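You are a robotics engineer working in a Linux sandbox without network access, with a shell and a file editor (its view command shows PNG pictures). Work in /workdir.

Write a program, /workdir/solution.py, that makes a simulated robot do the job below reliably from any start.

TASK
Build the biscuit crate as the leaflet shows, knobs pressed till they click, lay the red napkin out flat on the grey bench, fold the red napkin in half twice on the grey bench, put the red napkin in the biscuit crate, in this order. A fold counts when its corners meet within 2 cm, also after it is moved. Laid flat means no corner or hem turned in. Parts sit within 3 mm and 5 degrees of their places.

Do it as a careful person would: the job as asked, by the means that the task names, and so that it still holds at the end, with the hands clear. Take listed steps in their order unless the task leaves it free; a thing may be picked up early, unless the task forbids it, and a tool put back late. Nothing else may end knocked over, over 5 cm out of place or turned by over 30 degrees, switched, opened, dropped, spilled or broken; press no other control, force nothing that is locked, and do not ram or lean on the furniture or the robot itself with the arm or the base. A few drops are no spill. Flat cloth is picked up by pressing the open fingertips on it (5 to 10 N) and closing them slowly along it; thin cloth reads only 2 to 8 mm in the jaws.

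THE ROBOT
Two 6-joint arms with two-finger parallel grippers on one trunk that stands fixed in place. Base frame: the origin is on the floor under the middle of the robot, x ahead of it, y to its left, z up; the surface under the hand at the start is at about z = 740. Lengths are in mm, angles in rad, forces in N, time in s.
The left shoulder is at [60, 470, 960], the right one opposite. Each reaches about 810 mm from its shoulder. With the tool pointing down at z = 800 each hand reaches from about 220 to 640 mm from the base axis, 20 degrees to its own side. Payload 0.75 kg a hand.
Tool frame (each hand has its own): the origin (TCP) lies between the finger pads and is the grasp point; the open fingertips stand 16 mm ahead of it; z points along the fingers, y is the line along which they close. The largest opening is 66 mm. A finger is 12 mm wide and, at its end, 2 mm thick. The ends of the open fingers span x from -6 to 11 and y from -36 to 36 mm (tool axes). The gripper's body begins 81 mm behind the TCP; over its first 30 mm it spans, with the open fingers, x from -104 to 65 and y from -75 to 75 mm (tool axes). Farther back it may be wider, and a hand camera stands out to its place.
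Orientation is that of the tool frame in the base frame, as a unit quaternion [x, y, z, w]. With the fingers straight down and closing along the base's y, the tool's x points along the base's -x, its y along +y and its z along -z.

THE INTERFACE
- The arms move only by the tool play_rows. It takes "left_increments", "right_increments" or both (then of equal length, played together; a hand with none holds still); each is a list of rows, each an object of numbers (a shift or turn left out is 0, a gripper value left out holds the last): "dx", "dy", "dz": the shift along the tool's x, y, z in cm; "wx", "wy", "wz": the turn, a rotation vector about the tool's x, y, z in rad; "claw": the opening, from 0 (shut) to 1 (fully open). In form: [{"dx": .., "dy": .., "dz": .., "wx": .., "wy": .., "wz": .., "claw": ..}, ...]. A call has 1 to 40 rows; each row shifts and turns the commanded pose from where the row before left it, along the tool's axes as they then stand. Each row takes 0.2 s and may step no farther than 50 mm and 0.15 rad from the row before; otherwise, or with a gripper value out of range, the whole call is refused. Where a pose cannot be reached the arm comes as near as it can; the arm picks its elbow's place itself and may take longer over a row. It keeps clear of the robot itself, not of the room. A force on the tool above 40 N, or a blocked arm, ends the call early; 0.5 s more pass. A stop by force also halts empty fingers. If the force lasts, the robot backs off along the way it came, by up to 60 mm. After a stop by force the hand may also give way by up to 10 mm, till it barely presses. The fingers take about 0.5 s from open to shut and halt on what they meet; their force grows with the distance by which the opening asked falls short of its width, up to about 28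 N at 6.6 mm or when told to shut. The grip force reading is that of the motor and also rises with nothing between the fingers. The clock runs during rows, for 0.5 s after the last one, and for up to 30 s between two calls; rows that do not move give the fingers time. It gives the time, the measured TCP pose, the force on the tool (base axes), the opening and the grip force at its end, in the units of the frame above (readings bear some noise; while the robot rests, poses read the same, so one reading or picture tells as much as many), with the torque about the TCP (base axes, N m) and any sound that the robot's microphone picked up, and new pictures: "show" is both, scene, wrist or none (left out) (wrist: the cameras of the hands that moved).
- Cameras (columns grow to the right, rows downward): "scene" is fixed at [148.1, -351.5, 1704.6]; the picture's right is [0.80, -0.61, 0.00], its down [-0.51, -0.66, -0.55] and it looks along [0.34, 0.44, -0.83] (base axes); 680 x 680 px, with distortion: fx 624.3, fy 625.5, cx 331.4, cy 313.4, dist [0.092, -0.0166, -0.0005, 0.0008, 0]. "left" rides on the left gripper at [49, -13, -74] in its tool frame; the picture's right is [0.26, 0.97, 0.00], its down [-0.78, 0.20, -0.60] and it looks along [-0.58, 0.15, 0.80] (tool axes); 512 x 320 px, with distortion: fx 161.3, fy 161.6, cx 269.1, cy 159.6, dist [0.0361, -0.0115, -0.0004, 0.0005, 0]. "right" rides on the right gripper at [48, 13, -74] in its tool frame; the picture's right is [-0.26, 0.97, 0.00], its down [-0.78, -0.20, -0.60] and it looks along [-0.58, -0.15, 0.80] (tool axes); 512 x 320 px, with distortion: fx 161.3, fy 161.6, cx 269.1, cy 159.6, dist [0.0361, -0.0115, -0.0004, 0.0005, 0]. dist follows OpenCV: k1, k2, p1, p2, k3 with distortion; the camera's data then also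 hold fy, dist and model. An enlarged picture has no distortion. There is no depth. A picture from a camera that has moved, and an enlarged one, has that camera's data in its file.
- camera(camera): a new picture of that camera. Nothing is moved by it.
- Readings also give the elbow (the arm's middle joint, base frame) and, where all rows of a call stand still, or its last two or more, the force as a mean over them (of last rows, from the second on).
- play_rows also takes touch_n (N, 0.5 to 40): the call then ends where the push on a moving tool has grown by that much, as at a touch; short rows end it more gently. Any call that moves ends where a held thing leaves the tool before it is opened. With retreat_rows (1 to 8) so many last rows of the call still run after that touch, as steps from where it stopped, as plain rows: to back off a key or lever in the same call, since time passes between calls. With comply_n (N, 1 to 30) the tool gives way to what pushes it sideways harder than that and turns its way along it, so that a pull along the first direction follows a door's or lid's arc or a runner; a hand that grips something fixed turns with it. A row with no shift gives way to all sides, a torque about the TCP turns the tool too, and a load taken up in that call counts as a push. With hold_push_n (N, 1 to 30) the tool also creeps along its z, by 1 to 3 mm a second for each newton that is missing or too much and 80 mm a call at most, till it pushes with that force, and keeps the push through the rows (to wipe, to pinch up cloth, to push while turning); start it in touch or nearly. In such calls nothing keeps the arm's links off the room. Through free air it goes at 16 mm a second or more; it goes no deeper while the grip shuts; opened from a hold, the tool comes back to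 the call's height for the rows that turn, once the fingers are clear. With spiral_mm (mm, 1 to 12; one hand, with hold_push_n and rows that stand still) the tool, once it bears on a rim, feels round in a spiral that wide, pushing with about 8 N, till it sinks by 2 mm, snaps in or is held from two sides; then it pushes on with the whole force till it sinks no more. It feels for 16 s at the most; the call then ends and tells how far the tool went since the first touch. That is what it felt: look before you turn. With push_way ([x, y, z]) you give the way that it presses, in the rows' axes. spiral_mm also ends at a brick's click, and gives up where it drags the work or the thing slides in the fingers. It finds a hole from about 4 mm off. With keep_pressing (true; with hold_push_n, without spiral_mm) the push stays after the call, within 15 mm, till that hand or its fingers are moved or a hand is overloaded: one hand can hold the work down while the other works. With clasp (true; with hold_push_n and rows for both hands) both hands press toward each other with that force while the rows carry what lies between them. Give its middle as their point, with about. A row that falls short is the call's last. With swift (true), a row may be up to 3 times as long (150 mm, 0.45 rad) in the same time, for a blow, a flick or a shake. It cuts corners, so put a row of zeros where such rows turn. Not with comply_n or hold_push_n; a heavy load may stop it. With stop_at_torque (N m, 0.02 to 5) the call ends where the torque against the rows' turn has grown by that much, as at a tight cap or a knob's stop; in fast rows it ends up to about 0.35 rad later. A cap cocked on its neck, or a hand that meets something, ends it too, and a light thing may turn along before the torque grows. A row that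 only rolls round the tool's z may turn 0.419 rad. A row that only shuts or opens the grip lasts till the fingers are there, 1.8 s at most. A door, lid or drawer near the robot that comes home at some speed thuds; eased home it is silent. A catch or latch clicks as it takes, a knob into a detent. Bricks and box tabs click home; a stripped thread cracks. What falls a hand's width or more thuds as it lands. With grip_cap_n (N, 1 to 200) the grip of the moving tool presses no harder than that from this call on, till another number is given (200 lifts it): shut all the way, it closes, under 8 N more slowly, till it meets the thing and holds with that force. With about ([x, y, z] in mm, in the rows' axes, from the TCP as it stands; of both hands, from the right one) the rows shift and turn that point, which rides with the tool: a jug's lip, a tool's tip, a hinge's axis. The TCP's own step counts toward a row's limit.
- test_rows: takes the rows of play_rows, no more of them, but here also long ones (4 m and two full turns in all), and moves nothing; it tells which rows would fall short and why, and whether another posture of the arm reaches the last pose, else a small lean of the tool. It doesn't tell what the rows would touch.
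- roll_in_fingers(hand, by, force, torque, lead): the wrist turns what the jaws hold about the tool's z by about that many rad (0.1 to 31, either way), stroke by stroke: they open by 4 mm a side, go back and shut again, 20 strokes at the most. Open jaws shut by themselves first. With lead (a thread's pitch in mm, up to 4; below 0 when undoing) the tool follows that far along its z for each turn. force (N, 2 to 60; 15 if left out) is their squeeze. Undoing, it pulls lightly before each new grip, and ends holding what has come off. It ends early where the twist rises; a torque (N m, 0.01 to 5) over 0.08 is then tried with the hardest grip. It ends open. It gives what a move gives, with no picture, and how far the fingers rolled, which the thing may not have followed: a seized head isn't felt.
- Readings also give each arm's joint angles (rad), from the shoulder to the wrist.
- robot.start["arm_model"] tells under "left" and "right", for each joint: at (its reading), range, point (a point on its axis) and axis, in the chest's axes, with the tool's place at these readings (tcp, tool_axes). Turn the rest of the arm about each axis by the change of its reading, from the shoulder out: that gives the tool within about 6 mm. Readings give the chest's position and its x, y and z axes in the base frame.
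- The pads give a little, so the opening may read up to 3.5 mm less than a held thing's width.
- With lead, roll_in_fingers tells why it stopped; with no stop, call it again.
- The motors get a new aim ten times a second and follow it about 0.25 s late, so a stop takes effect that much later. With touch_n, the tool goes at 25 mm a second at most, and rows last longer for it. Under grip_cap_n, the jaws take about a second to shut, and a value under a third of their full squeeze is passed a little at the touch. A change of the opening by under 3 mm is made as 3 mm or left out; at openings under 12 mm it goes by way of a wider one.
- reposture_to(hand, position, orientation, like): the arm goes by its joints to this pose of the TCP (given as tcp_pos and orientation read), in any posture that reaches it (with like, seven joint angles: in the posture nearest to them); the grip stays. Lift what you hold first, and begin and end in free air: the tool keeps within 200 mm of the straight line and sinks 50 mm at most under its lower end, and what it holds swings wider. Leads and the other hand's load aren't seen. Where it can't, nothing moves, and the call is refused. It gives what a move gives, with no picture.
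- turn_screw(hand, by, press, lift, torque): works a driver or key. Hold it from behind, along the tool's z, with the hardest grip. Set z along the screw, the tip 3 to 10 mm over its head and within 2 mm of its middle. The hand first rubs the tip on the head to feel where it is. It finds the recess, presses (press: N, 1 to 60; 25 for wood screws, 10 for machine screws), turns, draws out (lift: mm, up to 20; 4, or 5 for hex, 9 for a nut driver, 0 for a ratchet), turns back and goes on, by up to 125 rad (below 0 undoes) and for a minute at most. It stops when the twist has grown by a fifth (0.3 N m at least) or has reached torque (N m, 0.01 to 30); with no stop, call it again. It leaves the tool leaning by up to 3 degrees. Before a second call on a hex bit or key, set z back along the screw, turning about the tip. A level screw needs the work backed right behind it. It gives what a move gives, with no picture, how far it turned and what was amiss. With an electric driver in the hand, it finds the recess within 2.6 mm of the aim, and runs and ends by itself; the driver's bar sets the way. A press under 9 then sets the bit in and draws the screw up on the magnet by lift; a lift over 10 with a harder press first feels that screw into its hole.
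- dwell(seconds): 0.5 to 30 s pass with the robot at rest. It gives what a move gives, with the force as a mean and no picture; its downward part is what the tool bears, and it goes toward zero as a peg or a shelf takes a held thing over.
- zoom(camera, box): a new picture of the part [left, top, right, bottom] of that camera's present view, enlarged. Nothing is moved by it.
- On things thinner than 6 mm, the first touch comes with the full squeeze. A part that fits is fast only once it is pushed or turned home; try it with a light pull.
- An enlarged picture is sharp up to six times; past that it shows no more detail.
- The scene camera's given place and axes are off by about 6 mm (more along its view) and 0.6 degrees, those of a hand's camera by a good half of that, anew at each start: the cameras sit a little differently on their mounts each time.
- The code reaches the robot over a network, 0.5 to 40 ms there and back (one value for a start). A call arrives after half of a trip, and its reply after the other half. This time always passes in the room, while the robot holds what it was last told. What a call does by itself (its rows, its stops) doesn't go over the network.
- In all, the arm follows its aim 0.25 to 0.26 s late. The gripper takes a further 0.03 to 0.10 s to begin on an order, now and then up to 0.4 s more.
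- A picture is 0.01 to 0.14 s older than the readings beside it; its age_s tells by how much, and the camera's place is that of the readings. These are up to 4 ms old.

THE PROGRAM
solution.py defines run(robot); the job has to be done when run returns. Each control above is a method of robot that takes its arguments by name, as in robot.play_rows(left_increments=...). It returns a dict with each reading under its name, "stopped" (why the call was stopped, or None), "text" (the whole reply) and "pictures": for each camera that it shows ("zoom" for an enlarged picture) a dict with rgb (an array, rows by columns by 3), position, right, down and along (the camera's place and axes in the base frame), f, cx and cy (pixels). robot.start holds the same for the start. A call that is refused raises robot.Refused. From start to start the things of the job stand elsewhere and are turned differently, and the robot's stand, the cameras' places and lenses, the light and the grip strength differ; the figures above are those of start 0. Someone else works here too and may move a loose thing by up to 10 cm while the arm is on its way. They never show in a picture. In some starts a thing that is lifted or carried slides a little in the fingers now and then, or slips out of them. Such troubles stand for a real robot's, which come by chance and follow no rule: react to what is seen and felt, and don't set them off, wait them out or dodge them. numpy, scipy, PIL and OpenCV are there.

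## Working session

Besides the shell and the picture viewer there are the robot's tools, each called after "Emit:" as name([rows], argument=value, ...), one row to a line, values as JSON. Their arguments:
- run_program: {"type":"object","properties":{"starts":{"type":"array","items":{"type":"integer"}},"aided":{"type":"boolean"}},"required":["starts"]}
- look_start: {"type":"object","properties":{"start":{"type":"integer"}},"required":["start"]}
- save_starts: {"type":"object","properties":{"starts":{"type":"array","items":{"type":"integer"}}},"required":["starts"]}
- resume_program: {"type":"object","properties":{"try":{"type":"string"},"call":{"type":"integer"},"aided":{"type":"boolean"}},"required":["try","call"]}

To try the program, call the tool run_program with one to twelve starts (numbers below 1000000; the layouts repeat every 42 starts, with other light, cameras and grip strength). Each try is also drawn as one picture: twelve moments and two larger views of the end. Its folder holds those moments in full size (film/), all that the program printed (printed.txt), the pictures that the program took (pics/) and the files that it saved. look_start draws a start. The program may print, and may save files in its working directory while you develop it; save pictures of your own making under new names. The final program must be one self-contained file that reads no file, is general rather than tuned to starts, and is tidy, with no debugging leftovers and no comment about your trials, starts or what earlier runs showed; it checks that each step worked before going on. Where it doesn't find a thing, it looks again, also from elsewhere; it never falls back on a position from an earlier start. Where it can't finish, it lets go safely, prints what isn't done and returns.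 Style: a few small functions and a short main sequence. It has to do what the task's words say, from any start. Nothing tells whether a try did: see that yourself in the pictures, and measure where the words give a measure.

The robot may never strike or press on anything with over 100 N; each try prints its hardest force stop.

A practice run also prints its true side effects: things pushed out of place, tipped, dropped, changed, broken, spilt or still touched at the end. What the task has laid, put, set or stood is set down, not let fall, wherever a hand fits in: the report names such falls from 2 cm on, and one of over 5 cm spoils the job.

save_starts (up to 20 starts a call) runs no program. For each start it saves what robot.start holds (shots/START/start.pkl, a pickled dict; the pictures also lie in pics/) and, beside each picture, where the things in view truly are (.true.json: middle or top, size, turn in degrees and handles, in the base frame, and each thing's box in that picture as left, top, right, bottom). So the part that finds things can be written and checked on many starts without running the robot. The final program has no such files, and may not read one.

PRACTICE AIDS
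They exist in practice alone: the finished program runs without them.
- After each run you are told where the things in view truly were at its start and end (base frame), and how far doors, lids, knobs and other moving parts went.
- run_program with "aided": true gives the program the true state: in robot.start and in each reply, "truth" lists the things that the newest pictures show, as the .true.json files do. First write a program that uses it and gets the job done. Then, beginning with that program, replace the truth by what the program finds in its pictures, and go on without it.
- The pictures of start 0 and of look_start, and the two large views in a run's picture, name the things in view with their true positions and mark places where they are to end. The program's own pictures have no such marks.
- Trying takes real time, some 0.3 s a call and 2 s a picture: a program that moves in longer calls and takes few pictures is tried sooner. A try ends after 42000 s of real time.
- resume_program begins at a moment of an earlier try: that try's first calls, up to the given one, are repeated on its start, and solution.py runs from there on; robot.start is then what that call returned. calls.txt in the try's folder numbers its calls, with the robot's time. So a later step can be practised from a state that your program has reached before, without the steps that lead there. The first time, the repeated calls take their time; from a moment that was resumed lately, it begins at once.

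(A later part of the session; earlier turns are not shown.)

```bash
cd /workdir && cat lib/o_fold.py lib/p_main.py
```

```text
# ---------------------------------------------------------------- folding the napkin

STRIP_AT = frame(MIDDLE + [5, -8, 0], turn(Z, 90))     # x points from the hems to the crease
TIP_AT = np.array([455, -115, BENCH + 1])          # where the right hand can stand upright on the folded napkin's loose corner


def neat(look, layers):
    """Whether the napkin lies as one rectangle of the size that so many layers make, with the squares of its top layer in their rows."""
    places = look.squares(0.42)
    if len(places) < 8:
        return False
    corners = look.box()
    excess = np.sort(np.linalg.norm(corners - np.roll(corners, 1, axis=0), axis=1)) - SIDE / np.array([2, 2, layers / 2, layers / 2])
    numbers, steps = grid_of(places)
    bends = places - numbers @ steps
    regular = len(np.unique(numbers[np.linalg.norm(bends - np.median(bends, axis=0), axis=1) < 9], axis=0))
    log('NEAT', layers, excess, 'squares', len(places), 'regular', regular, np.sort(np.linalg.norm(bends - np.median(bends, axis=0), axis=1))[-6:])
    if ORACLE[0] is not None: return ORACLE[0] #D
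    return regular >= 64 / layers - 2 and np.all(excess > -12) and np.all(excess < [14, 16, 20, 26])


def laid_corners(cell, layers, look=None):
    """The corners of the napkin, which has to lie neatly folded."""
    cam = 'right' if look else 'scene' #D
    look = look or find_napkin(cell, (450, 0), 290)
    gaps(cell.robot, 'laid%d' % layers, layers, cam)
    if not neat(look, layers):
        raise Failed("the napkin is not neatly folded")
    return look.box()


def pinch_middle(cell, corners):
    """Pinches up a ridge across the middle of the flat napkin, with a hand at each end of it. False if the hands get no hold."""
    ends, stances = np.array([corners[2:].mean(0), corners[:2].mean(0)]), {}
    across = unit(ends[0] - ends[1])
    for arm, end in zip(cell.arms, ends):
        side = side_of(arm)
        _, stances[arm], arm.inner = footing(cell, arm, end - 20 * side * across, heading(across) - 90, 44, [side], -side * np.arange(0.1, 0.65, 0.1))
        if stances[arm] is None:
            raise Failed("the napkin is out of reach")
        swing_over(arm, posed(stances[arm]), HOVER)
    nip(stances, 44, 2)
    gaps(cell.robot, 'pinched')
    return got_hold(*stances)


def lay_double(cell):
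    """Lifts the ridge till both halves hang side by side in front of the bench, and draws them on to it over the edge."""
    starts = {arm: stance_of(arm) for arm in cell.arms}
    span = np.linalg.norm(np.subtract(*starts.values())[:2])
    lean = lambda arm, k: tipped(side_of(arm) * Y, 0.1) + tipped(X, 0.5 * k)
    route = lambda *stops: {arm: [holding(arm, [x, side_of(arm) * span / 2, BENCH + up], 0, lean(arm, k)) for x, up, k in stops] for arm in starts}
    glide({arm: [moved(start, 140 * Z)] for arm, start in starts.items()}, 12, 0)
    glide(route((330, 200, 0), (210, 200, 0)), 16, 4)
    gaps(cell.robot, 'hung')
    glide(route((210, 110, 0), (255, 70, 0), (330, 40, 0.4), (420, 24, 1), (440, 17, 1)), 11, 2)
    gaps(cell.robot, 'down')
    peek(cell.arms, 'down')
    glide({arm: [moved(stance_of(arm), [8, 0, 3])] for arm in cell.arms}, 3, 2, 24, grip_cap_n=200)
    glide({arm: [eased(arm, moved(stance_of(arm), [22, 0, up])) for up in (18, 90)] for arm in cell.arms}, 10)
    gaps(cell.robot, 'out')


def fold_once(cell):
    if not any(pinch_middle(cell, lay_flat(cell)) for _ in range(4)):
        raise Failed("the napkin is not folded")
    lay_double(cell)


def strip_pose(corners):
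    sides = corners - np.roll(corners, 1, axis=0)
    return frame(corners.mean(0), turn(Z, wrap(heading(max(sides, key=np.linalg.norm)) + 45, 180) + 45))


def turn_strip(cell, start):
    """Turns the once folded napkin on the bench till one of its ends is toward the robot and its crease is on the left."""
    poses = [nudged(start, np.repeat([min(2 * k, 1), k], 3) * gap(start, STRIP_AT)) @ np.diag([1, 1 + 0.02 * k, 1, 1]) for k in np.linspace(0, 1, 11)]
    slide({arm: [eased(arm, np.r_[apply(T, spot)[:2], BENCH + 3, tipped(side_of(arm) * Y, 0.28), yaw + heading(T[:, 0])]) for T in poses]
           for arm, spot, yaw in ((cell.left, (30, 120, 0), -45), (cell.right, (0, -110, 0), -90))})


def turn_over(cell, corners):
    """Takes the near end of the once folded napkin with both hands, and lays it on the far end. False if the hands get no hold."""
    inward, across = heading(corners[1:3].mean(0) - corners.mean(0)), unit(corners[3] - corners[0])
    ends = {cell.left: corners[[3, 2]] - 18 * across, cell.right: corners[:2] + 50 * across}
    if not scoop(cell, {arm: (end[0], inward) for arm, end in ends.items()}, 48, 2, {arm: -side_of(arm) for arm in ends},
                 {arm: -side_of(arm) * np.arange(0.3, 0.65, 0.1) for arm in ends}) or not got_hold(*ends):
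        return False
    gaps(cell.robot, 'scooped')
    route = lambda *stops: {arm: [holding(arm, far + along * level(inward) + up * Z, inward, tipped(side_of(arm) * Y, 0.3)) for along, up in stops]
                            for arm, (_, far) in ends.items()}
    glide(route((-280, 45), (-235, 85), (-172, 105), (-116, 75), (-92, 52)), 10, 2)
    gaps(cell.robot, 'apex')
    for arm, end in ends.items():    # the napkin has crept while it was taken up
        edge = look_with(cell, arm, end[1], 60).edge(end[1], inward + 180)
        log('   far edge', end[1], edge)
        end[1] = end[1] - 10 * level(inward) if edge is None else edge
    glide(route((-60, 35), (-41, 20)), 10, 2)
    gaps(cell.robot, 'down')
    peek(ends, 'down')
    roll_out(cell.arms, inward, 34, 44)
    gaps(cell.robot, 'out')
    return True


def fold_again(cell):
    for _ in range(7):
        corners = laid_corners(cell, 2)
        log('strip', deg(gap(STRIP_AT, strip_pose(corners))))
        if np.any(np.abs(gap(STRIP_AT, strip_pose(corners))[[0, 1, 5]]) > [10, 20, 0.09]):
            turn_strip(cell, strip_pose(corners))
        elif turn_over(cell, corners):
            return
    raise Failed("the napkin is not folded twice")


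def loose_corner(corners):
    """The place where the twice folded napkin's four corners meet, and the heading from there into the cloth."""
    tip = max(corners, key=lambda corner: corner @ level(-70))
    return tip, heading(corners.mean(0) - tip)


def draw_near(arm, corners, by):
    """Slides the folded napkin over the bench by its leading corner."""
    lead = max(corners, key=lambda corner: corner @ by)
    spot = lead + 42 * unit(corners.mean(0) - lead) + 3 * Z
    slide({arm: [holding(arm, spot + k * by, heading(lead - arm.shoulder) + 90 * arm.inner) for k in np.linspace(0, 1, 5)]}, 4)


def pat(arm, tip, inward, clear=115):
    """Presses the folded napkin's loose corner flat, step by step out to its tip."""
    at = lambda back, up=0: holding(arm, tip + back * level(inward) + (2 + up) * Z, inward)
    swing_over(arm, posed(at(30)), BENCH + clear)
    glide({arm: [at(30, 40)]}, 14, 0, 0)
    come_near({arm: at(42)}, 0)
    for back in (28, 15):
        touch({arm: at(back)})
        bear([arm], 15)
        lift_off([arm], 5)
    back_off([arm], clear)
    gaps(arm.robot, 'patted', cam='right')


def press_fold(cell):
    """Draws the folded napkin to where the right hand can stand upright on it, and presses its corners together."""
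    corners = laid_corners(cell, 4)
    for _ in range(3):
        if np.linalg.norm(TIP_AT - loose_corner(corners)[0]) > 50:
            draw_near(cell.right, corners, TIP_AT - loose_corner(corners)[0])
            corners = laid_corners(cell, 4)
    pat(cell.right, *loose_corner(corners))


# ---------------------------------------------------------------- putting the napkin in

CRATE_ASIDE = frame([378, -402, BENCH], turn(Z, -3))
CRATE_AHEAD = frame([640, -366, BENCH])
LANE = 368.0                             # how far ahead the folded napkin is slid to the bench's end
OVERHANG = 40.0                          # how far its corner stands out there


def find_bench_end(cell):
    """Notes where the grey bench gives way to the wooden floor on the right."""
    cell.bench_end, ys = -np.inf, MAP[:, 0, 1]
    for y in (-510, -470, -560):
        look = look_over(cell, cell.right, (LANE, y), 170)
        seen = look.free & (np.abs(MAP[..., 0] - LANE) < 70)
        warmth = np.ma.array(look.warmth, mask=~seen).mean(1).filled(np.nan)
        drop = np.nan_to_num(np.convolve(warmth, np.repeat([-1, 0, 1], [6, 1, 6]) / 6, "same")) * (ys < -460)
        log('BENCH END', ys[drop.argmax()], float(drop.max()))
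        if drop.max() > 0.15:
            cell.bench_end = ys[drop.argmax()]
            return
    raise Failed("the bench's end is not to be seen")


def hang_over(cell):
    """Slides the folded napkin, loose corner first, till that stands out over the bench's end. Gives that corner."""
    arm, corners = cell.right, laid_corners(cell, 4)
    for _ in range(7):
        tip, inward = loose_corner(corners)
        log('TRACE hang over', tip, inward)
        if tip[1] < cell.bench_end - OVERHANG + 5 and abs(tip[0] - LANE) < 25 and abs(inward - 90) < 15:
            return tip
        goal = [LANE, max(tip[1] - 260, cell.bench_end - OVERHANG), tip[2]]
        ways = zip(np.linspace(tip, goal, 7), np.interp(range(7), [0, 3], [inward, 90]))
        slide({arm: [holding(arm, point + (OVERHANG + 16) * level(way) + 3 * Z, way) for point, way in ways]}, 6)
        corners = laid_corners(cell, 4, look_over(cell, arm, goal + 100 * Y))
    raise Failed("the folded napkin does not come to the bench's end")


def take_by_faces(cell, tip):
    """Shuts the right hand on the overhanging corner from above and below, and lifts the napkin by it. False if it gets no hold."""
    arm, inward, brink = cell.right, 80, np.array([tip[0], cell.bench_end, BENCH])
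    at = lambda along, up, lean=1.3: np.r_[brink + along * level(inward) + up * Z, tipped(-level(inward), lean), inward - 90]
    swing_over(arm, posed(at(-68, 0)), BENCH + 90)
    glide({arm: [at(-68, -5)]}, 14, 0, OPENING)
    arm.settle()
    glide({arm: [at(-50, -5), at(-34, -8), at(2, -8)]}, 6, 1)    # the lowest layer droops
    peek([arm], 'round', 60)
    widths = np.arange(60, 11, -8)
    play({arm: [posed(at(0.1 * width - 4, 4 - 0.18 * width)) for width in widths]}, widths, grip_cap_n=200)
    gaps(cell.robot, 'loose', cam='right')
    glide({arm: [at(0, 7, 1), at(6, 11, 0.55), at(15, 17, 0.1), at(24, 22, -0.35)]}, 5, 1)    # bent up while loose, the layers hang evenly
    gaps(cell.robot, 'curled', cam='right')
    peek([arm], 'curled')
    set_jaws([arm], 0.5)
    log('TRACE shut', arm.width, arm.squeeze)
    peek([arm], 'shut')
    gaps(cell.robot, 'shut', cam='right')
    if arm.width < 1.2:
        glide({arm: [at(-68, 0), at(-68, 90)]}, 10, 0, OPENING)
        return False
    glide({arm: [at(45, 85, 0.1), eased(arm, at(110, 190, 0.1))]})
    back_off([arm], 345)
    return True


def put_in(cell):
    """Lays the folded napkin down from one corner of the crate toward the opposite one."""
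    arm = cell.right
    inward = lambda: heading(cell.base.T[:, 0]) + 135
    route = lambda *stops: {arm: [holding(arm, cell.base.T[:3, 3] + along * level(inward()) + (FLOOR + up) * Z, inward()) for along, up in stops]}
    move_crate(cell, arm, CRATE_AHEAD, 13)
    find_bench_end(cell)
    checkpoint(cell, 'ahead')
    if not any(take_by_faces(cell, hang_over(cell)) for _ in range(3)):
        raise Failed("the folded napkin is not taken up")
    gaps(cell.robot, 'hang')
    watch_from(cell, 100)
    find_crate(cell)
    glide(route((70, 337), (85, 232)), 14, 3)
    checkpoint(cell, 'over')
    glide(route((85, 198), (58, 146), (20, 96), (-18, 50), (-44, 24), (-56, 14)), 8, 2)
    gaps(cell.robot, 'laid', cam='right')
    peek([arm], 'laid', 70)
    roll_out([arm], inward() + 180, 12, 30, 180)
    park(cell.left)


def look_in_crate(cell):
    back_off([cell.right], 180)
    return look_over(cell, cell.right, cell.base.T[:3, 3], 140, FLOOR + 3)


def tidy_in_crate(cell):
    """Presses down the corners by which the napkin was held, and checks that it is still neatly folded."""
    arm, look = cell.right, look_in_crate(cell)
    gaps(cell.robot, 'in', 4, 'right')
    if look.area > 0.15 * SIDE ** 2:
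        neat(look, 4) #D
        tip = apply(cell.base.T, np.clip(apply(inv(cell.base.T), look.box()[1]), -84, 84)) + FLOOR * Z
        pat(arm, tip, heading(cell.base.T[:, 0]) + 135, 180)
        look = look_in_crate(cell)
        gaps(cell.robot, 'stroked', 4, 'right')
    if not neat(look, 4):
        raise Failed("the napkin does not lie folded in the crate")


def start_over(cell):
    """Fetches the napkin back, out of the crate or from the bench's end, and moves the crate aside again."""
    for _ in range(8 * (cell.base.T[0, 3] > CRATE_ASIDE[0, 3] + 40)):
        look, floor = look_in_crate(cell), FLOOR + 2
        if look.area < 0.03 * SIDE ** 2:
            look, floor = find_napkin(cell, (430, -250)), 0
            if look.points[:, 1].min() > -235:
                break
        cell.room_over = relief(cell.things)
        arm = pluck_up(cell, look, floor)
        if arm:
            back_off([arm], 200)
            trail(arm, (330, 150), (500, -100))
            let_go(arm)
    move_crate(cell, cell.right, CRATE_ASIDE, 13)


# ---------------------------------------------------------------- the job

def free_hands(cell):
    """Sets down whatever the hands hold, and takes them clear."""
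    room_over = relief(cell.things)
    for arm in cell.arms:
        for elsewhere in (False, True):
            with contextlib.suppress(Failed, cell.robot.Refused):
                if 1 < arm.width < 27 and arm.squeeze > 0.25:
                    if elsewhere:
                        arm.swing(frame([400, 330 * side_of(arm), CARRY + 25], pointing_down()))
                    spare = room_over(apply(arm.goal, hand_points(arm.width))) - 26
                    glide({arm: [at_height(arm, stance_of(arm)[2] - BENCH - max(spare, 0))]}, 10)
                break
        with contextlib.suppress(Failed, cell.robot.Refused):
            any(arm.play([arm.goal] * 3, max(arm.width, 36), grip_cap_n=200) for _ in range(2))
            back_off([arm], 170)
    for arm in cell.arms:
        with contextlib.suppress(Failed, cell.robot.Refused):
            park(arm)


def persist(cell, step, tries, undo=None):
    """Does a step. After a failure it frees the hands, undoes what is in the way, and begins the step anew."""
    for attempt in range(tries):
        try:
            if attempt and undo:
                undo(cell)
            return step(cell)
        except (Failed, cell.robot.Refused) as reason:
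            log('RETRY', step.__name__, reason)
            if attempt == tries - 1 or not cell.has_time():
                raise
            free_hands(cell)


def build_crate(cell):
    parts = survey(cell)
    for arm in cell.arms:
        calibrate(cell, arm)
        park(arm)
    persist(cell, put_aside, 3)
    move_crate(cell, cell.left, CRATE_AT, 9)
    if len(cell.right.sightings) < 4:    # the base stood too far from that arm
        watch_from(cell, 100)
        find_crate(cell)
        park(cell.left)
        calibrate(cell, cell.right)
    build_walls(cell, parts)
    checkpoint(cell, 'walls')
    persist(cell, fit_knobs, 3)


def make_room(cell):
    """Moves the crate from between the hands to the right."""
    put_aside(cell)
    if cell.base.T[1, 3] > CRATE_AT[1, 3]:
        keep_in_reach(cell)
    move_crate(cell, cell.right, CRATE_ASIDE, 13)


def stow_napkin(cell):
    fold_once(cell)
    checkpoint(cell, 'once')
    fold_again(cell)
    press_fold(cell)
    checkpoint(cell, 'twice')
    put_in(cell)
    tidy_in_crate(cell)


def run(robot):
    robot = Spy(robot) #D
    cell = Cell(robot)
    try:
        build_crate(cell)
        checkpoint(cell, 'built')
        persist(cell, make_room, 3)
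        checkpoint(cell, 'room')
        persist(cell, stow_napkin, 30, start_over)
        log('DONE')
    except (Failed, robot.Refused) as reason:
        print(f"Not done: {reason}.")
        log('FAILED', reason)
    free_hands(cell)
```

```bash
cd /workdir && cat lib/m_hold.py lib/h_cell.py
```

```text
# ---------------------------------------------------------------- holding the napkin
# A stance is a tool pose as six numbers that can be blended: the place of the fingertips,
# the hand's lean (a level rotation vector) and its turn about the upright (degrees).

TIPS = frame([3.75, 0, TIP])             # the middle of the fingers' ends, in the tool's frame
HOVER = BENCH + 115
BRINK = 256.0                            # fingertips are set down beyond this, clear of the bench's edge
LEANS = np.arange(-0.72, 0.73, 0.08)
DEPTH = 30.0                             # how much of a single hem a hand takes
GRIPS = {1: 2.0, 2: 2.3, 4: 3.0}         # the opening that holds so many layers without creasing them


def side_of(arm):
    return 1 if arm.side == "left" else -1


def tipped(toward, angle):
    """The lean that takes the hand's body toward a level direction."""
    return angle * np.cross(Z, toward)[:2]


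def posed(stance):
    return frame(stance[:3], rotation([*stance[3:5], 0]) @ pointing_down(stance[5])) @ inv(TIPS)


def within_roll(arm, point, yaw, limit=180):
    """The turn about the upright as the wrist has to reach it, with the hand at a point."""
    waist = heading(point - arm.shoulder)
    return waist + np.clip(wrap(yaw - waist), -limit, limit)


def stance_of(arm):
    axes, point = arm.goal[:3, :3], (arm.goal @ TIPS)[:3, 3]
    lean = unit(np.cross(-Z, axes[:, 2])) * np.arccos(np.clip(-axes[2, 2], -1, 1))
    return np.r_[point, lean[:2], within_roll(arm, point, heading(-rotation(-lean) @ axes[:, 0]))]


def moved(stance, by):
    return stance + np.r_[by, 0, 0, 0]


def eased(arm, stance):
    """The stance with the hand leaning back toward its shoulder as far as the arm needs."""
    def effort(tilt):
        q = arm.posture(posed(stance + tilt * back))
        return np.inf if q is None else strain(q) + 3 * tilt ** 2
    back = np.r_[0, 0, 0, np.cross(level(heading(stance[:3] - arm.shoulder)), Z)]
    return stance + min(np.arange(0, 1.4, 0.06), key=effort) * back


def holding(arm, point, inward, lean=(0, 0)):
    """A stance with the fingertips at a point and the inner finger toward a heading."""
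    return eased(arm, np.r_[point, lean, within_roll(arm, np.array(point), inward - 90 * arm.inner, 160)])


def at_height(arm, height):
    now = stance_of(arm)
    return eased(arm, moved(now, (BENCH + height - now[2]) * Z))


def unblocked(arms):
    """After a stop: cloth that shifts in the fingers is no reason to break off, but anything else is."""
    arm = next(iter(arms))
    if "left the tool" not in arm.stopped:
        raise Failed("a hand has met something")
    return arm


def glide(routes, step=14.0, rest=1, width=None, **options):
    """Takes one or both hands through their stances, in step with each other."""
    paths = {arm: [stance_of(arm)] for arm in routes}
    for stops in zip(*routes.values()):
        changes = [np.abs(stop - path[-1]) for stop, path in zip(stops, paths.values())]
        count = 1 + int(max(max(np.linalg.norm(d[:3]) / step, np.hypot(*d[3:5]) / 0.08, d[5] / 6) for d in changes))
        for stop, path in zip(stops, paths.values()):
            path += list(np.linspace(path[-1], stop, count + 1)[1:])
    paths = {arm: [posed(s) for s in path[1:] + path[-1:] * rest] for arm, path in paths.items()}
    while not play(paths, width, **options):
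        arm = unblocked(paths)
        done = np.argmin([np.linalg.norm(gap(arm.pose, T)[:3]) for T in paths[arm]])
        paths = {arm: path[done:] for arm, path in paths.items()}


def bear(arms, force):
    """Has the fingertips, which rest on something, press on it with this force."""
    aims = {}
    for arm in arms:
        start, arm.goal = arm.aim, shifted(arm.goal, (arm.pose[2, 3] - arm.goal[2, 3]) * Z)
        arm.aims([arm.goal], False)
        step = gap(start, arm.leaning(-force * Z))
        aims[arm] = [nudged(start, k * step) for k in (0, 0.25, 0.5, 0.75, 1, 1)]
    send({arm: [arm.goal] for arm in arms}, aims)


def come_near(stances, width):
    glide({arm: [moved(stance, 12 * Z)] for arm, stance in stances.items()}, width=width)
    for arm in stances:
        arm.settle()


def touch(stances):
    """Sets the fingertips down afresh, wherever they stand."""
    glide({arm: [moved(stance_of(arm), max(stance[2] + 7 - stance_of(arm)[2], 0) * Z), moved(stance, 7 * Z), moved(stance, -5 * Z)]
           for arm, stance in stances.items()}, 3, 2)


def lift_off(arms, height, **options):
    for arm in arms:
        arm.trim = np.zeros(6)
    glide({arm: [moved(stance_of(arm), k ** 1.6 * height * Z) for k in np.linspace(0.2, 1, 6)] for arm in arms}, rest=0, **options)


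def back_off(arms, height=100):
    glide({arm: [at_height(arm, max(height, stance_of(arm)[2] - BENCH))] for arm in arms}, 20, 0)


def footing(cell, arm, spot, inward, opening, inners=(1, -1), leans=LEANS, floor=0.0):
    """The easiest way to set both fingertips on the bench round a spot, in line with a heading:
    its cost, the stance, and which finger is ahead."""
    hand, ways = hand_points(opening), [(np.inf, None, 0)]
    for inner, lean in itertools.product(inners, leans if spot[0] - abs(level(inward)[0]) * opening / 2 > BRINK else ()):
        stance = np.r_[spot[:2], BENCH + floor + 2 + 5 * abs(lean), lean * level(inward)[:2], within_roll(arm, spot, inward - 90 * inner)]
        cost = 4 * lean ** 2 + column(arm, posed(stance), HOVER)[0]
        clear = all(between_hands(shifted(posed(stance), up * Z), cell.other(arm).goal) > 8 for up in (0, 55, 115))
        if cost < ways[-1][0] and clear and cell.room_over(apply(posed(stance), hand[hand[:, 2] < -5])) > 8:
            ways.append((cost, stance, inner))
    return ways[-1]


def tilted(arm, stance, slope):
    """The stance with the inner fingertip raised and the outer one lowered."""
    return stance + np.r_[0, 0, 0, tipped(-arm.inner * level(stance[5] + 90), slope), 0]


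def tip_height(arm, finger):
    """How high the inner (1) or the outer (-1) fingertip is."""
    return apply(arm.pose @ TIPS, finger * arm.inner * (arm.width / 2 + 1) * Y)[2]


def straddle(stances, opening, layers):
    """Presses the outer fingertip of each hand on the bench and the inner one on the cloth, having felt how high each is.
    Gives how much higher the inner one is set."""
    come_near(stances, opening)
    touch({arm: tilted(arm, stance, (3 + 0.7 * layers) / opening) for arm, stance in stances.items()})
    bench = {arm: tip_height(arm, -1) for arm in stances}
    stances = {arm: moved(stance, (bench[arm] - BENCH) * Z) for arm, stance in stances.items()}
    touch({arm: tilted(arm, stance, (0.7 * layers - 2.5) / opening) for arm, stance in stances.items()})
    rises = {arm: np.clip(tip_height(arm, 1) - bench[arm] + (0.7 if layers == 1 else -0.25), 0, 7) for arm in stances}
    touch({arm: tilted(arm, stance, rises[arm] / opening) for arm, stance in stances.items()})
    bear(stances, {1: 6, 2: 14, 4: 10}[layers])
    log('  straddle', *[np.array([bench[a] - BENCH, rises[a] - 0.7, tip_height(a, -1) - bench[a], tip_height(a, 1) - bench[a]]) for a in stances])
    return rises


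def set_jaws(arms, width, only=None):
    """Works the fingers, or only those of some hands, while the hands stay as they are.
    Cloth that shifts in the fingers may stop this and end the hands' push, which is then given again."""
    goals, aims = {arm: [arm.goal] for arm in arms}, {arm: arm.aim for arm in arms}
    hold = lambda rows, jaws: send(goals, {arm: [arm.aim] + [aims[arm]] * rows for arm in arms}, width, jaws, grip_cap_n=200)
    jaws = list(only or arms)
    for _ in range(3):
        if not jaws or hold(1, jaws):
            return
        log('   jaws stopped', width, [arm.width for arm in arms])
        hold(2, [])
        jaws = [arm for arm in jaws if abs(arm.width - max(width, 2)) > 3]


def gather(rises, opening, layers):
    """Nearly shuts each hand with both fingertips kept down, while it drifts toward the inner one."""
    starts = {arm: (tilted(arm, stance_of(arm), -rise / opening), arm.trim) for arm, rise in rises.items()}
    drift, narrowest, last = (0.25, 0.55 * opening, 14) if layers == 1 else (0.5, 10, 7)
    pose = lambda arm, w: posed(moved(tilted(arm, starts[arm][0], rises[arm] / max(w, narrowest)),
                                      (opening - w) * drift * arm.inner * level(starts[arm][0][5] + 90)))
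    for _ in range(4):
        widths = np.r_[np.arange(max(arm.width for arm in rises) - 4, last + 2, -4), last]
        for arm in rises:
            arm.trim = starts[arm][1]
        if play({arm: [pose(arm, w) for w in widths] for arm in rises}, widths, False, grip_cap_n=200) or "force" in arm.stopped:
            return


def clamp(arms, width):
    """Shuts the hands on the cloth. A fold that stands across the jaws is let loose once, so that it tips over."""
    set_jaws(arms, width)
    log('  clamp', [(arm.width, arm.squeeze) for arm in arms])
    for arm in arms:
        if arm.width > max(width, 2) + 4:
            log('  JAM', arm.side, arm.width)
            set_jaws(arms, min(arm.width + 5, OPENING), [arm])
            set_jaws(arms, width, [arm])


def nip(stances, opening, layers):
    """Presses the open fingertips on the cloth and shuts them slowly, so that a ridge rises between them."""
    come_near(stances, opening)
    touch(stances)
    bear(stances, 6)
    for width in np.arange(opening - 4, 12, -4):
        set_jaws(stances, width)
    clamp(stances, GRIPS[layers])
    w = [arm.width for arm in stances] #D
    lift_off(stances, 30, grip_cap_n=2 + 3 * layers)
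    log('  PINCHED', w, [arm.width for arm in stances], [arm.squeeze for arm in stances])


def scoop(cell, hems, depth=DEPTH, layers=1, inners=None, leans=None):
    """Takes the napkin by a place on its edge for each hand (given with the heading into the cloth): one finger pins it,
    the other slides in over the bench and pushes the edge up against the first. False if an edge is not there."""
    opening = min(depth + 16, OPENING)

    def plan(arm, point, inners):
        inward = hems[arm][1]
        spot = point + (depth + 1 - opening / 2) * level(inward)
        cost, stance, arm.inner = footing(cell, arm, spot, inward, opening, inners, leans[arm] if leans else LEANS)
        log('  plan', arm.side, cost, stance, arm.inner)
        return stance

    stances = {arm: plan(arm, hems[arm][0], [inners[arm]] if inners else (1, -1)) for arm in hems}
    if any(stance is None for stance in stances.values()):
        return False
    for arm, stance in stances.items():
        swing_over(arm, posed(stance), HOVER)
    glide({arm: [moved(stance, 55 * Z)] for arm, stance in stances.items()}, 20, 2, OPENING)
    edges = {arm: look_with(cell, arm, hem[0], 60).edge(*hem) for arm, hem in hems.items()}
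    log('  edges', *hems.values(), *edges.values())
    stances = {arm: None if edge is None else plan(arm, edge, [arm.inner]) for arm, edge in edges.items()}
    if any(stance is None for stance in stances.values()):
        back_off(hems)
        return False
    gather(straddle(stances, opening, layers), opening, layers)
    peek(hems, 'g', 28)
    clamp(hems, GRIPS[layers])
    w = [arm.width for arm in hems] #D
    lift_off(hems, 24, grip_cap_n=2 + 3 * layers)
    log('  SCOOPED', depth, w, [arm.width for arm in hems], [arm.squeeze for arm in hems])
    peek(hems, 'up')
    return True


def pluck(cell, arm, spot, floor=0.0):
    """Pinches the napkin up from above. False if the hand cannot get there."""
    ways = (footing(cell, arm, spot, inward, 34, floor=floor) for inward in cell.chance.uniform(0, 180, 4))
    _, stance, arm.inner = min(ways, key=lambda way: way[0])
    if stance is None:
        return False
    swing_over(arm, posed(stance), HOVER + 10 * floor)
    nip({arm: stance}, 34, 1)
    return True


def got_hold(*arms):
    """Whether each of the hands feels cloth between its fingers. If not, they let go."""
    if all(arm.squeeze > 0.25 for arm in arms):
        return True
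    let_go(*arms)
    return False


def let_go(*arms):
    """Opens the hands just over the bench, so that what they hold springs out flat."""
    if any(stance_of(arm)[2] > BENCH + 45 for arm in arms):
        glide({arm: [at_height(arm, 28)] for arm in arms}, 10)
    any(play({arm: [arm.goal] * 3 for arm in arms}, 60, grip_cap_n=200) for _ in range(2))
    back_off(arms)


def roll_out(arms, ahead, far, opening=50.0, clear=100):
    """Opens the hands low over the bench while the rear finger goes on toward a heading and tips the held hem over."""
    shares, paths = np.array([0.1, 0.25, 0.45, 0.7, 1, 1]), {}
    widths = 5 + (opening - 5) * np.minimum(1.5 * shares, 1)
    for arm in arms:
        front = arm.goal[:3, 1] * (arm.goal[:3, 1] @ level(ahead)) * [1, 1, 0]
        paths[arm] = [posed(eased(arm, moved(stance_of(arm), k * (far * level(ahead) + 6 * Z) + w / 2 * front))) for k, w in zip(shares, widths)]
    while not play(paths, widths, grip_cap_n=200):
        unblocked(arms)
        paths, widths = {arm: path[-3:] for arm, path in paths.items()}, widths[-3:]
    back_off(arms, clear)


def slide(routes, force=1.5):
    """Sets the shut fingertips of one or both hands on the napkin, and draws it along through their stances."""
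    for arm, route in routes.items():
        swing_over(arm, posed(route[0]), HOVER)
    firsts = {arm: route[0] for arm, route in routes.items()}
    come_near(firsts, 0)
    touch(firsts)
    bear(routes, force)
    glide({arm: [moved(stance, (stance_of(arm)[2] - route[0][2]) * Z) for stance in route[1:]] for arm, route in routes.items()}, 7)
    lift_off(routes, 40)
    back_off(routes)


def stroke(stances, hover=HOVER):
    """Smooths corners down, given a stance on the tip of each: the shut fingertips come out along the diagonal and sink on to the tip."""
    at = lambda arm, back, up: moved(stances[arm], back * arm.inner * level(stances[arm][5] + 90) + up * Z)
    for arm in stances:
        swing_over(arm, posed(at(arm, 42, 0)), hover)
    come_near({arm: at(arm, 42, 0) for arm in stances}, 0)
    glide({arm: [at(arm, back, up) for back, up in ((42, 6), (22, 4), (8, 1), (4, -2))] for arm in stances}, 5)
    lift_off(stances, 40)
    back_off(stances, hover - BENCH)


# ---------------------------------------------------------------- looking

CLOSE = (3, 1.5, 0.8, 0.6)               # how far (mm) the rounds of a fit look for an edge
NEAR = (8, 5) + CLOSE
FAR = (30, 20, 12) + NEAR
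PATIENCE = 7000.0                        # seconds after which nothing is begun anew


class Cell:
    """The robot, and what is known of the things on the bench."""

    def __init__(self, robot):
        self.robot = robot
        self.arms = self.left, self.right = Arm(robot, "left"), Arm(robot, "right")
        self.scene = Camera(robot, "scene")
        self.scene_eye = self.scene.first.eye
        self.things, self.base, self.rack = [], None, None
        self.watcher = self.right        # the arm whose camera is on the crate
        self.chance = np.random.default_rng(0)     # varies the way of a renewed attempt
        self.missed = []                 # places where the napkin has just not been got hold of
        self.layings = 0                 # how often in a row the open napkin has been laid out anew
        self.unpressed = None            # a knob that is on its peg but not yet pressed home
        self.bench_end = -np.inf         # where the bench ends on the right, once that has been seen
        self.built = {}                  # the parts on the base, each with its place in the base's frame

    def has_time(self):
        return max(arm.clock for arm in self.arms) < PATIENCE

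    def other(self, arm):
        return self.left if arm is self.right else self.right

    def place_crate(self, T):
        self.base.T = T
        for part, place in self.built.items():
            part.T = T @ place

    def views(self, regions, arms=(), scene=True, trust=1.0):
        """Enlarged pictures of each region (a set of points), each with a Guess of its camera."""
        views = []
        if scene:
            eye = Guess(self.scene_eye, None, 0.3 * trust, 0.02 * trust)
            views += [(self.scene.shoot(self.scene.box_round(points, eye.T)), eye) for points in regions]
        for arm in arms:
            pictures = [arm.camera.shoot(arm.camera.box_round(points, arm.eye(arm.joints))) for points in regions]
            eye = Guess(arm.eye(arm.joints_of(pictures[len(pictures) // 2])), None, trust, 0.15 * trust)
            views += [(picture, eye) for picture in pictures]
        return views

    def fit(self, views, things, reaches=NEAR):
        fit(views, things, [t for t in self.things if t not in things], reaches)


def aimed(arm, target, distance, bearing, elevation, roll=0.0, off=25.0):
    """The tool pose from which the hand's camera sees the target clear of the fingers."""
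    sight = -(np.cos(np.radians(elevation)) * level(bearing) + np.sin(np.radians(elevation)) * Z)
    right = unit(np.cross(Z, sight))
    axes = np.column_stack([right, np.cross(sight, right), sight]) @ turn(Z, roll) @ turn(X, -off)
    return frame(target - distance * sight, axes) @ inv(arm.mount)


def park(*arms):
    for arm in arms:
        T = frame([250, 470 if arm.side == "left" else -450, 1020], pointing_down())
        if not np.allclose(arm.goal, T):
            arm.swing(T)


def clear_view(cell, middle):
    """Takes the hands to where they hide least of a place from the scene camera."""
    arm, eye = cell.right, cell.scene_eye[:3, 3]
    sights = unit(np.r_[middle[:2], BENCH] + block(*[np.linspace(-210, 210, 11)] * 2, [0]) - eye)

    def hidden(T):
        body = arm.bones(arm.posture(T)).reshape(-1, 3) - eye
        return np.mean(np.linalg.norm(np.cross(sights[:, None], body), axis=-1).min(1) < 65)

    park(*cell.arms)
    rest = min(arm.goal, frame([230, -620, 950], pointing_down(-40)), frame([760, -450, 930], pointing_down(0, 50)), key=hidden)
    if rest is not arm.goal:
        arm.swing(rest)


def anchor(cell):
    """Shifts and turns all that has been measured, so that the shoulders come out where they truly are."""
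    known = [arm for arm in cell.arms if len(arm.sightings) > 3]
    for _ in range(3 * bool(known)):
        true, found = (np.array([arm.shoulder + k * arm.errors[6:9] for arm in known]) * [1, 1, 0] for k in (0, 1))
        T = frame(true.mean(0), turn(Z, heading(true[0] - true[-1]) - heading(found[0] - found[-1]))) @ frame(-found.mean(0))
        cell.scene_eye = T @ cell.scene_eye
        for thing in cell.things:
            thing.T = T @ thing.T
        for arm in cell.arms:
            arm.sightings = [(q, T @ eye, weights) for q, eye, weights in arm.sightings]
            arm.work_out_errors()


def calibrate(cell, arm):
    """Finds the errors of an arm's readings by looking at the crate's base from several sides."""
    base, side = cell.base, 1 if arm.side == "left" else -1
    for distance, turned, elevation, roll in ((300, 0, 55, 0), (260, 35, 65, 50), (300, -30, 45, -40), (240, 20, 80, -50),
                                              (360, 30, 40, 10), (260, -15, 60, 60), (330, 0, 70, 0)):
        target = base.T[:3, 3] + 30 * Z
        T = aimed(arm, target, distance, heading(arm.shoulder - target) + side * turned, elevation, side * roll)
        if arm.posture(T) is None:
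            continue
        arm.swing(T)
        arm.grip(OPENING, 1)
        base.expect(base.T)
        picture = arm.camera.shoot()
        eye = Guess(arm.eye(arm.joints_of(picture)))
        for _ in range(2 if len(arm.sightings) > 1 else 8):
            cell.fit([(picture, eye.expect(eye.T, 10, 4))], [base], (30,) + FAR)
        pictures = [arm.camera.shoot(arm.camera.box_round(apply(base.T, block(xs, ys, [0, 80])), eye.T, 0))
                    for xs in ((-140, -40), (40, 140)) for ys in ((-140, -40), (40, 140))]
        cell.fit([(picture, eye) for picture in pictures], [base], CLOSE)
        log('cal', arm.side, base.matched, base.seen, gap(eye.prior, eye.T)[:3], np.degrees(gap(eye.prior, eye.T)[3:]))
        if base.share > 0.45:
            arm.learn(arm.joints_of(pictures[2]), eye)
    anchor(cell)
    log('errors', np.degrees(arm.errors[:6]), arm.errors[6:12])
```

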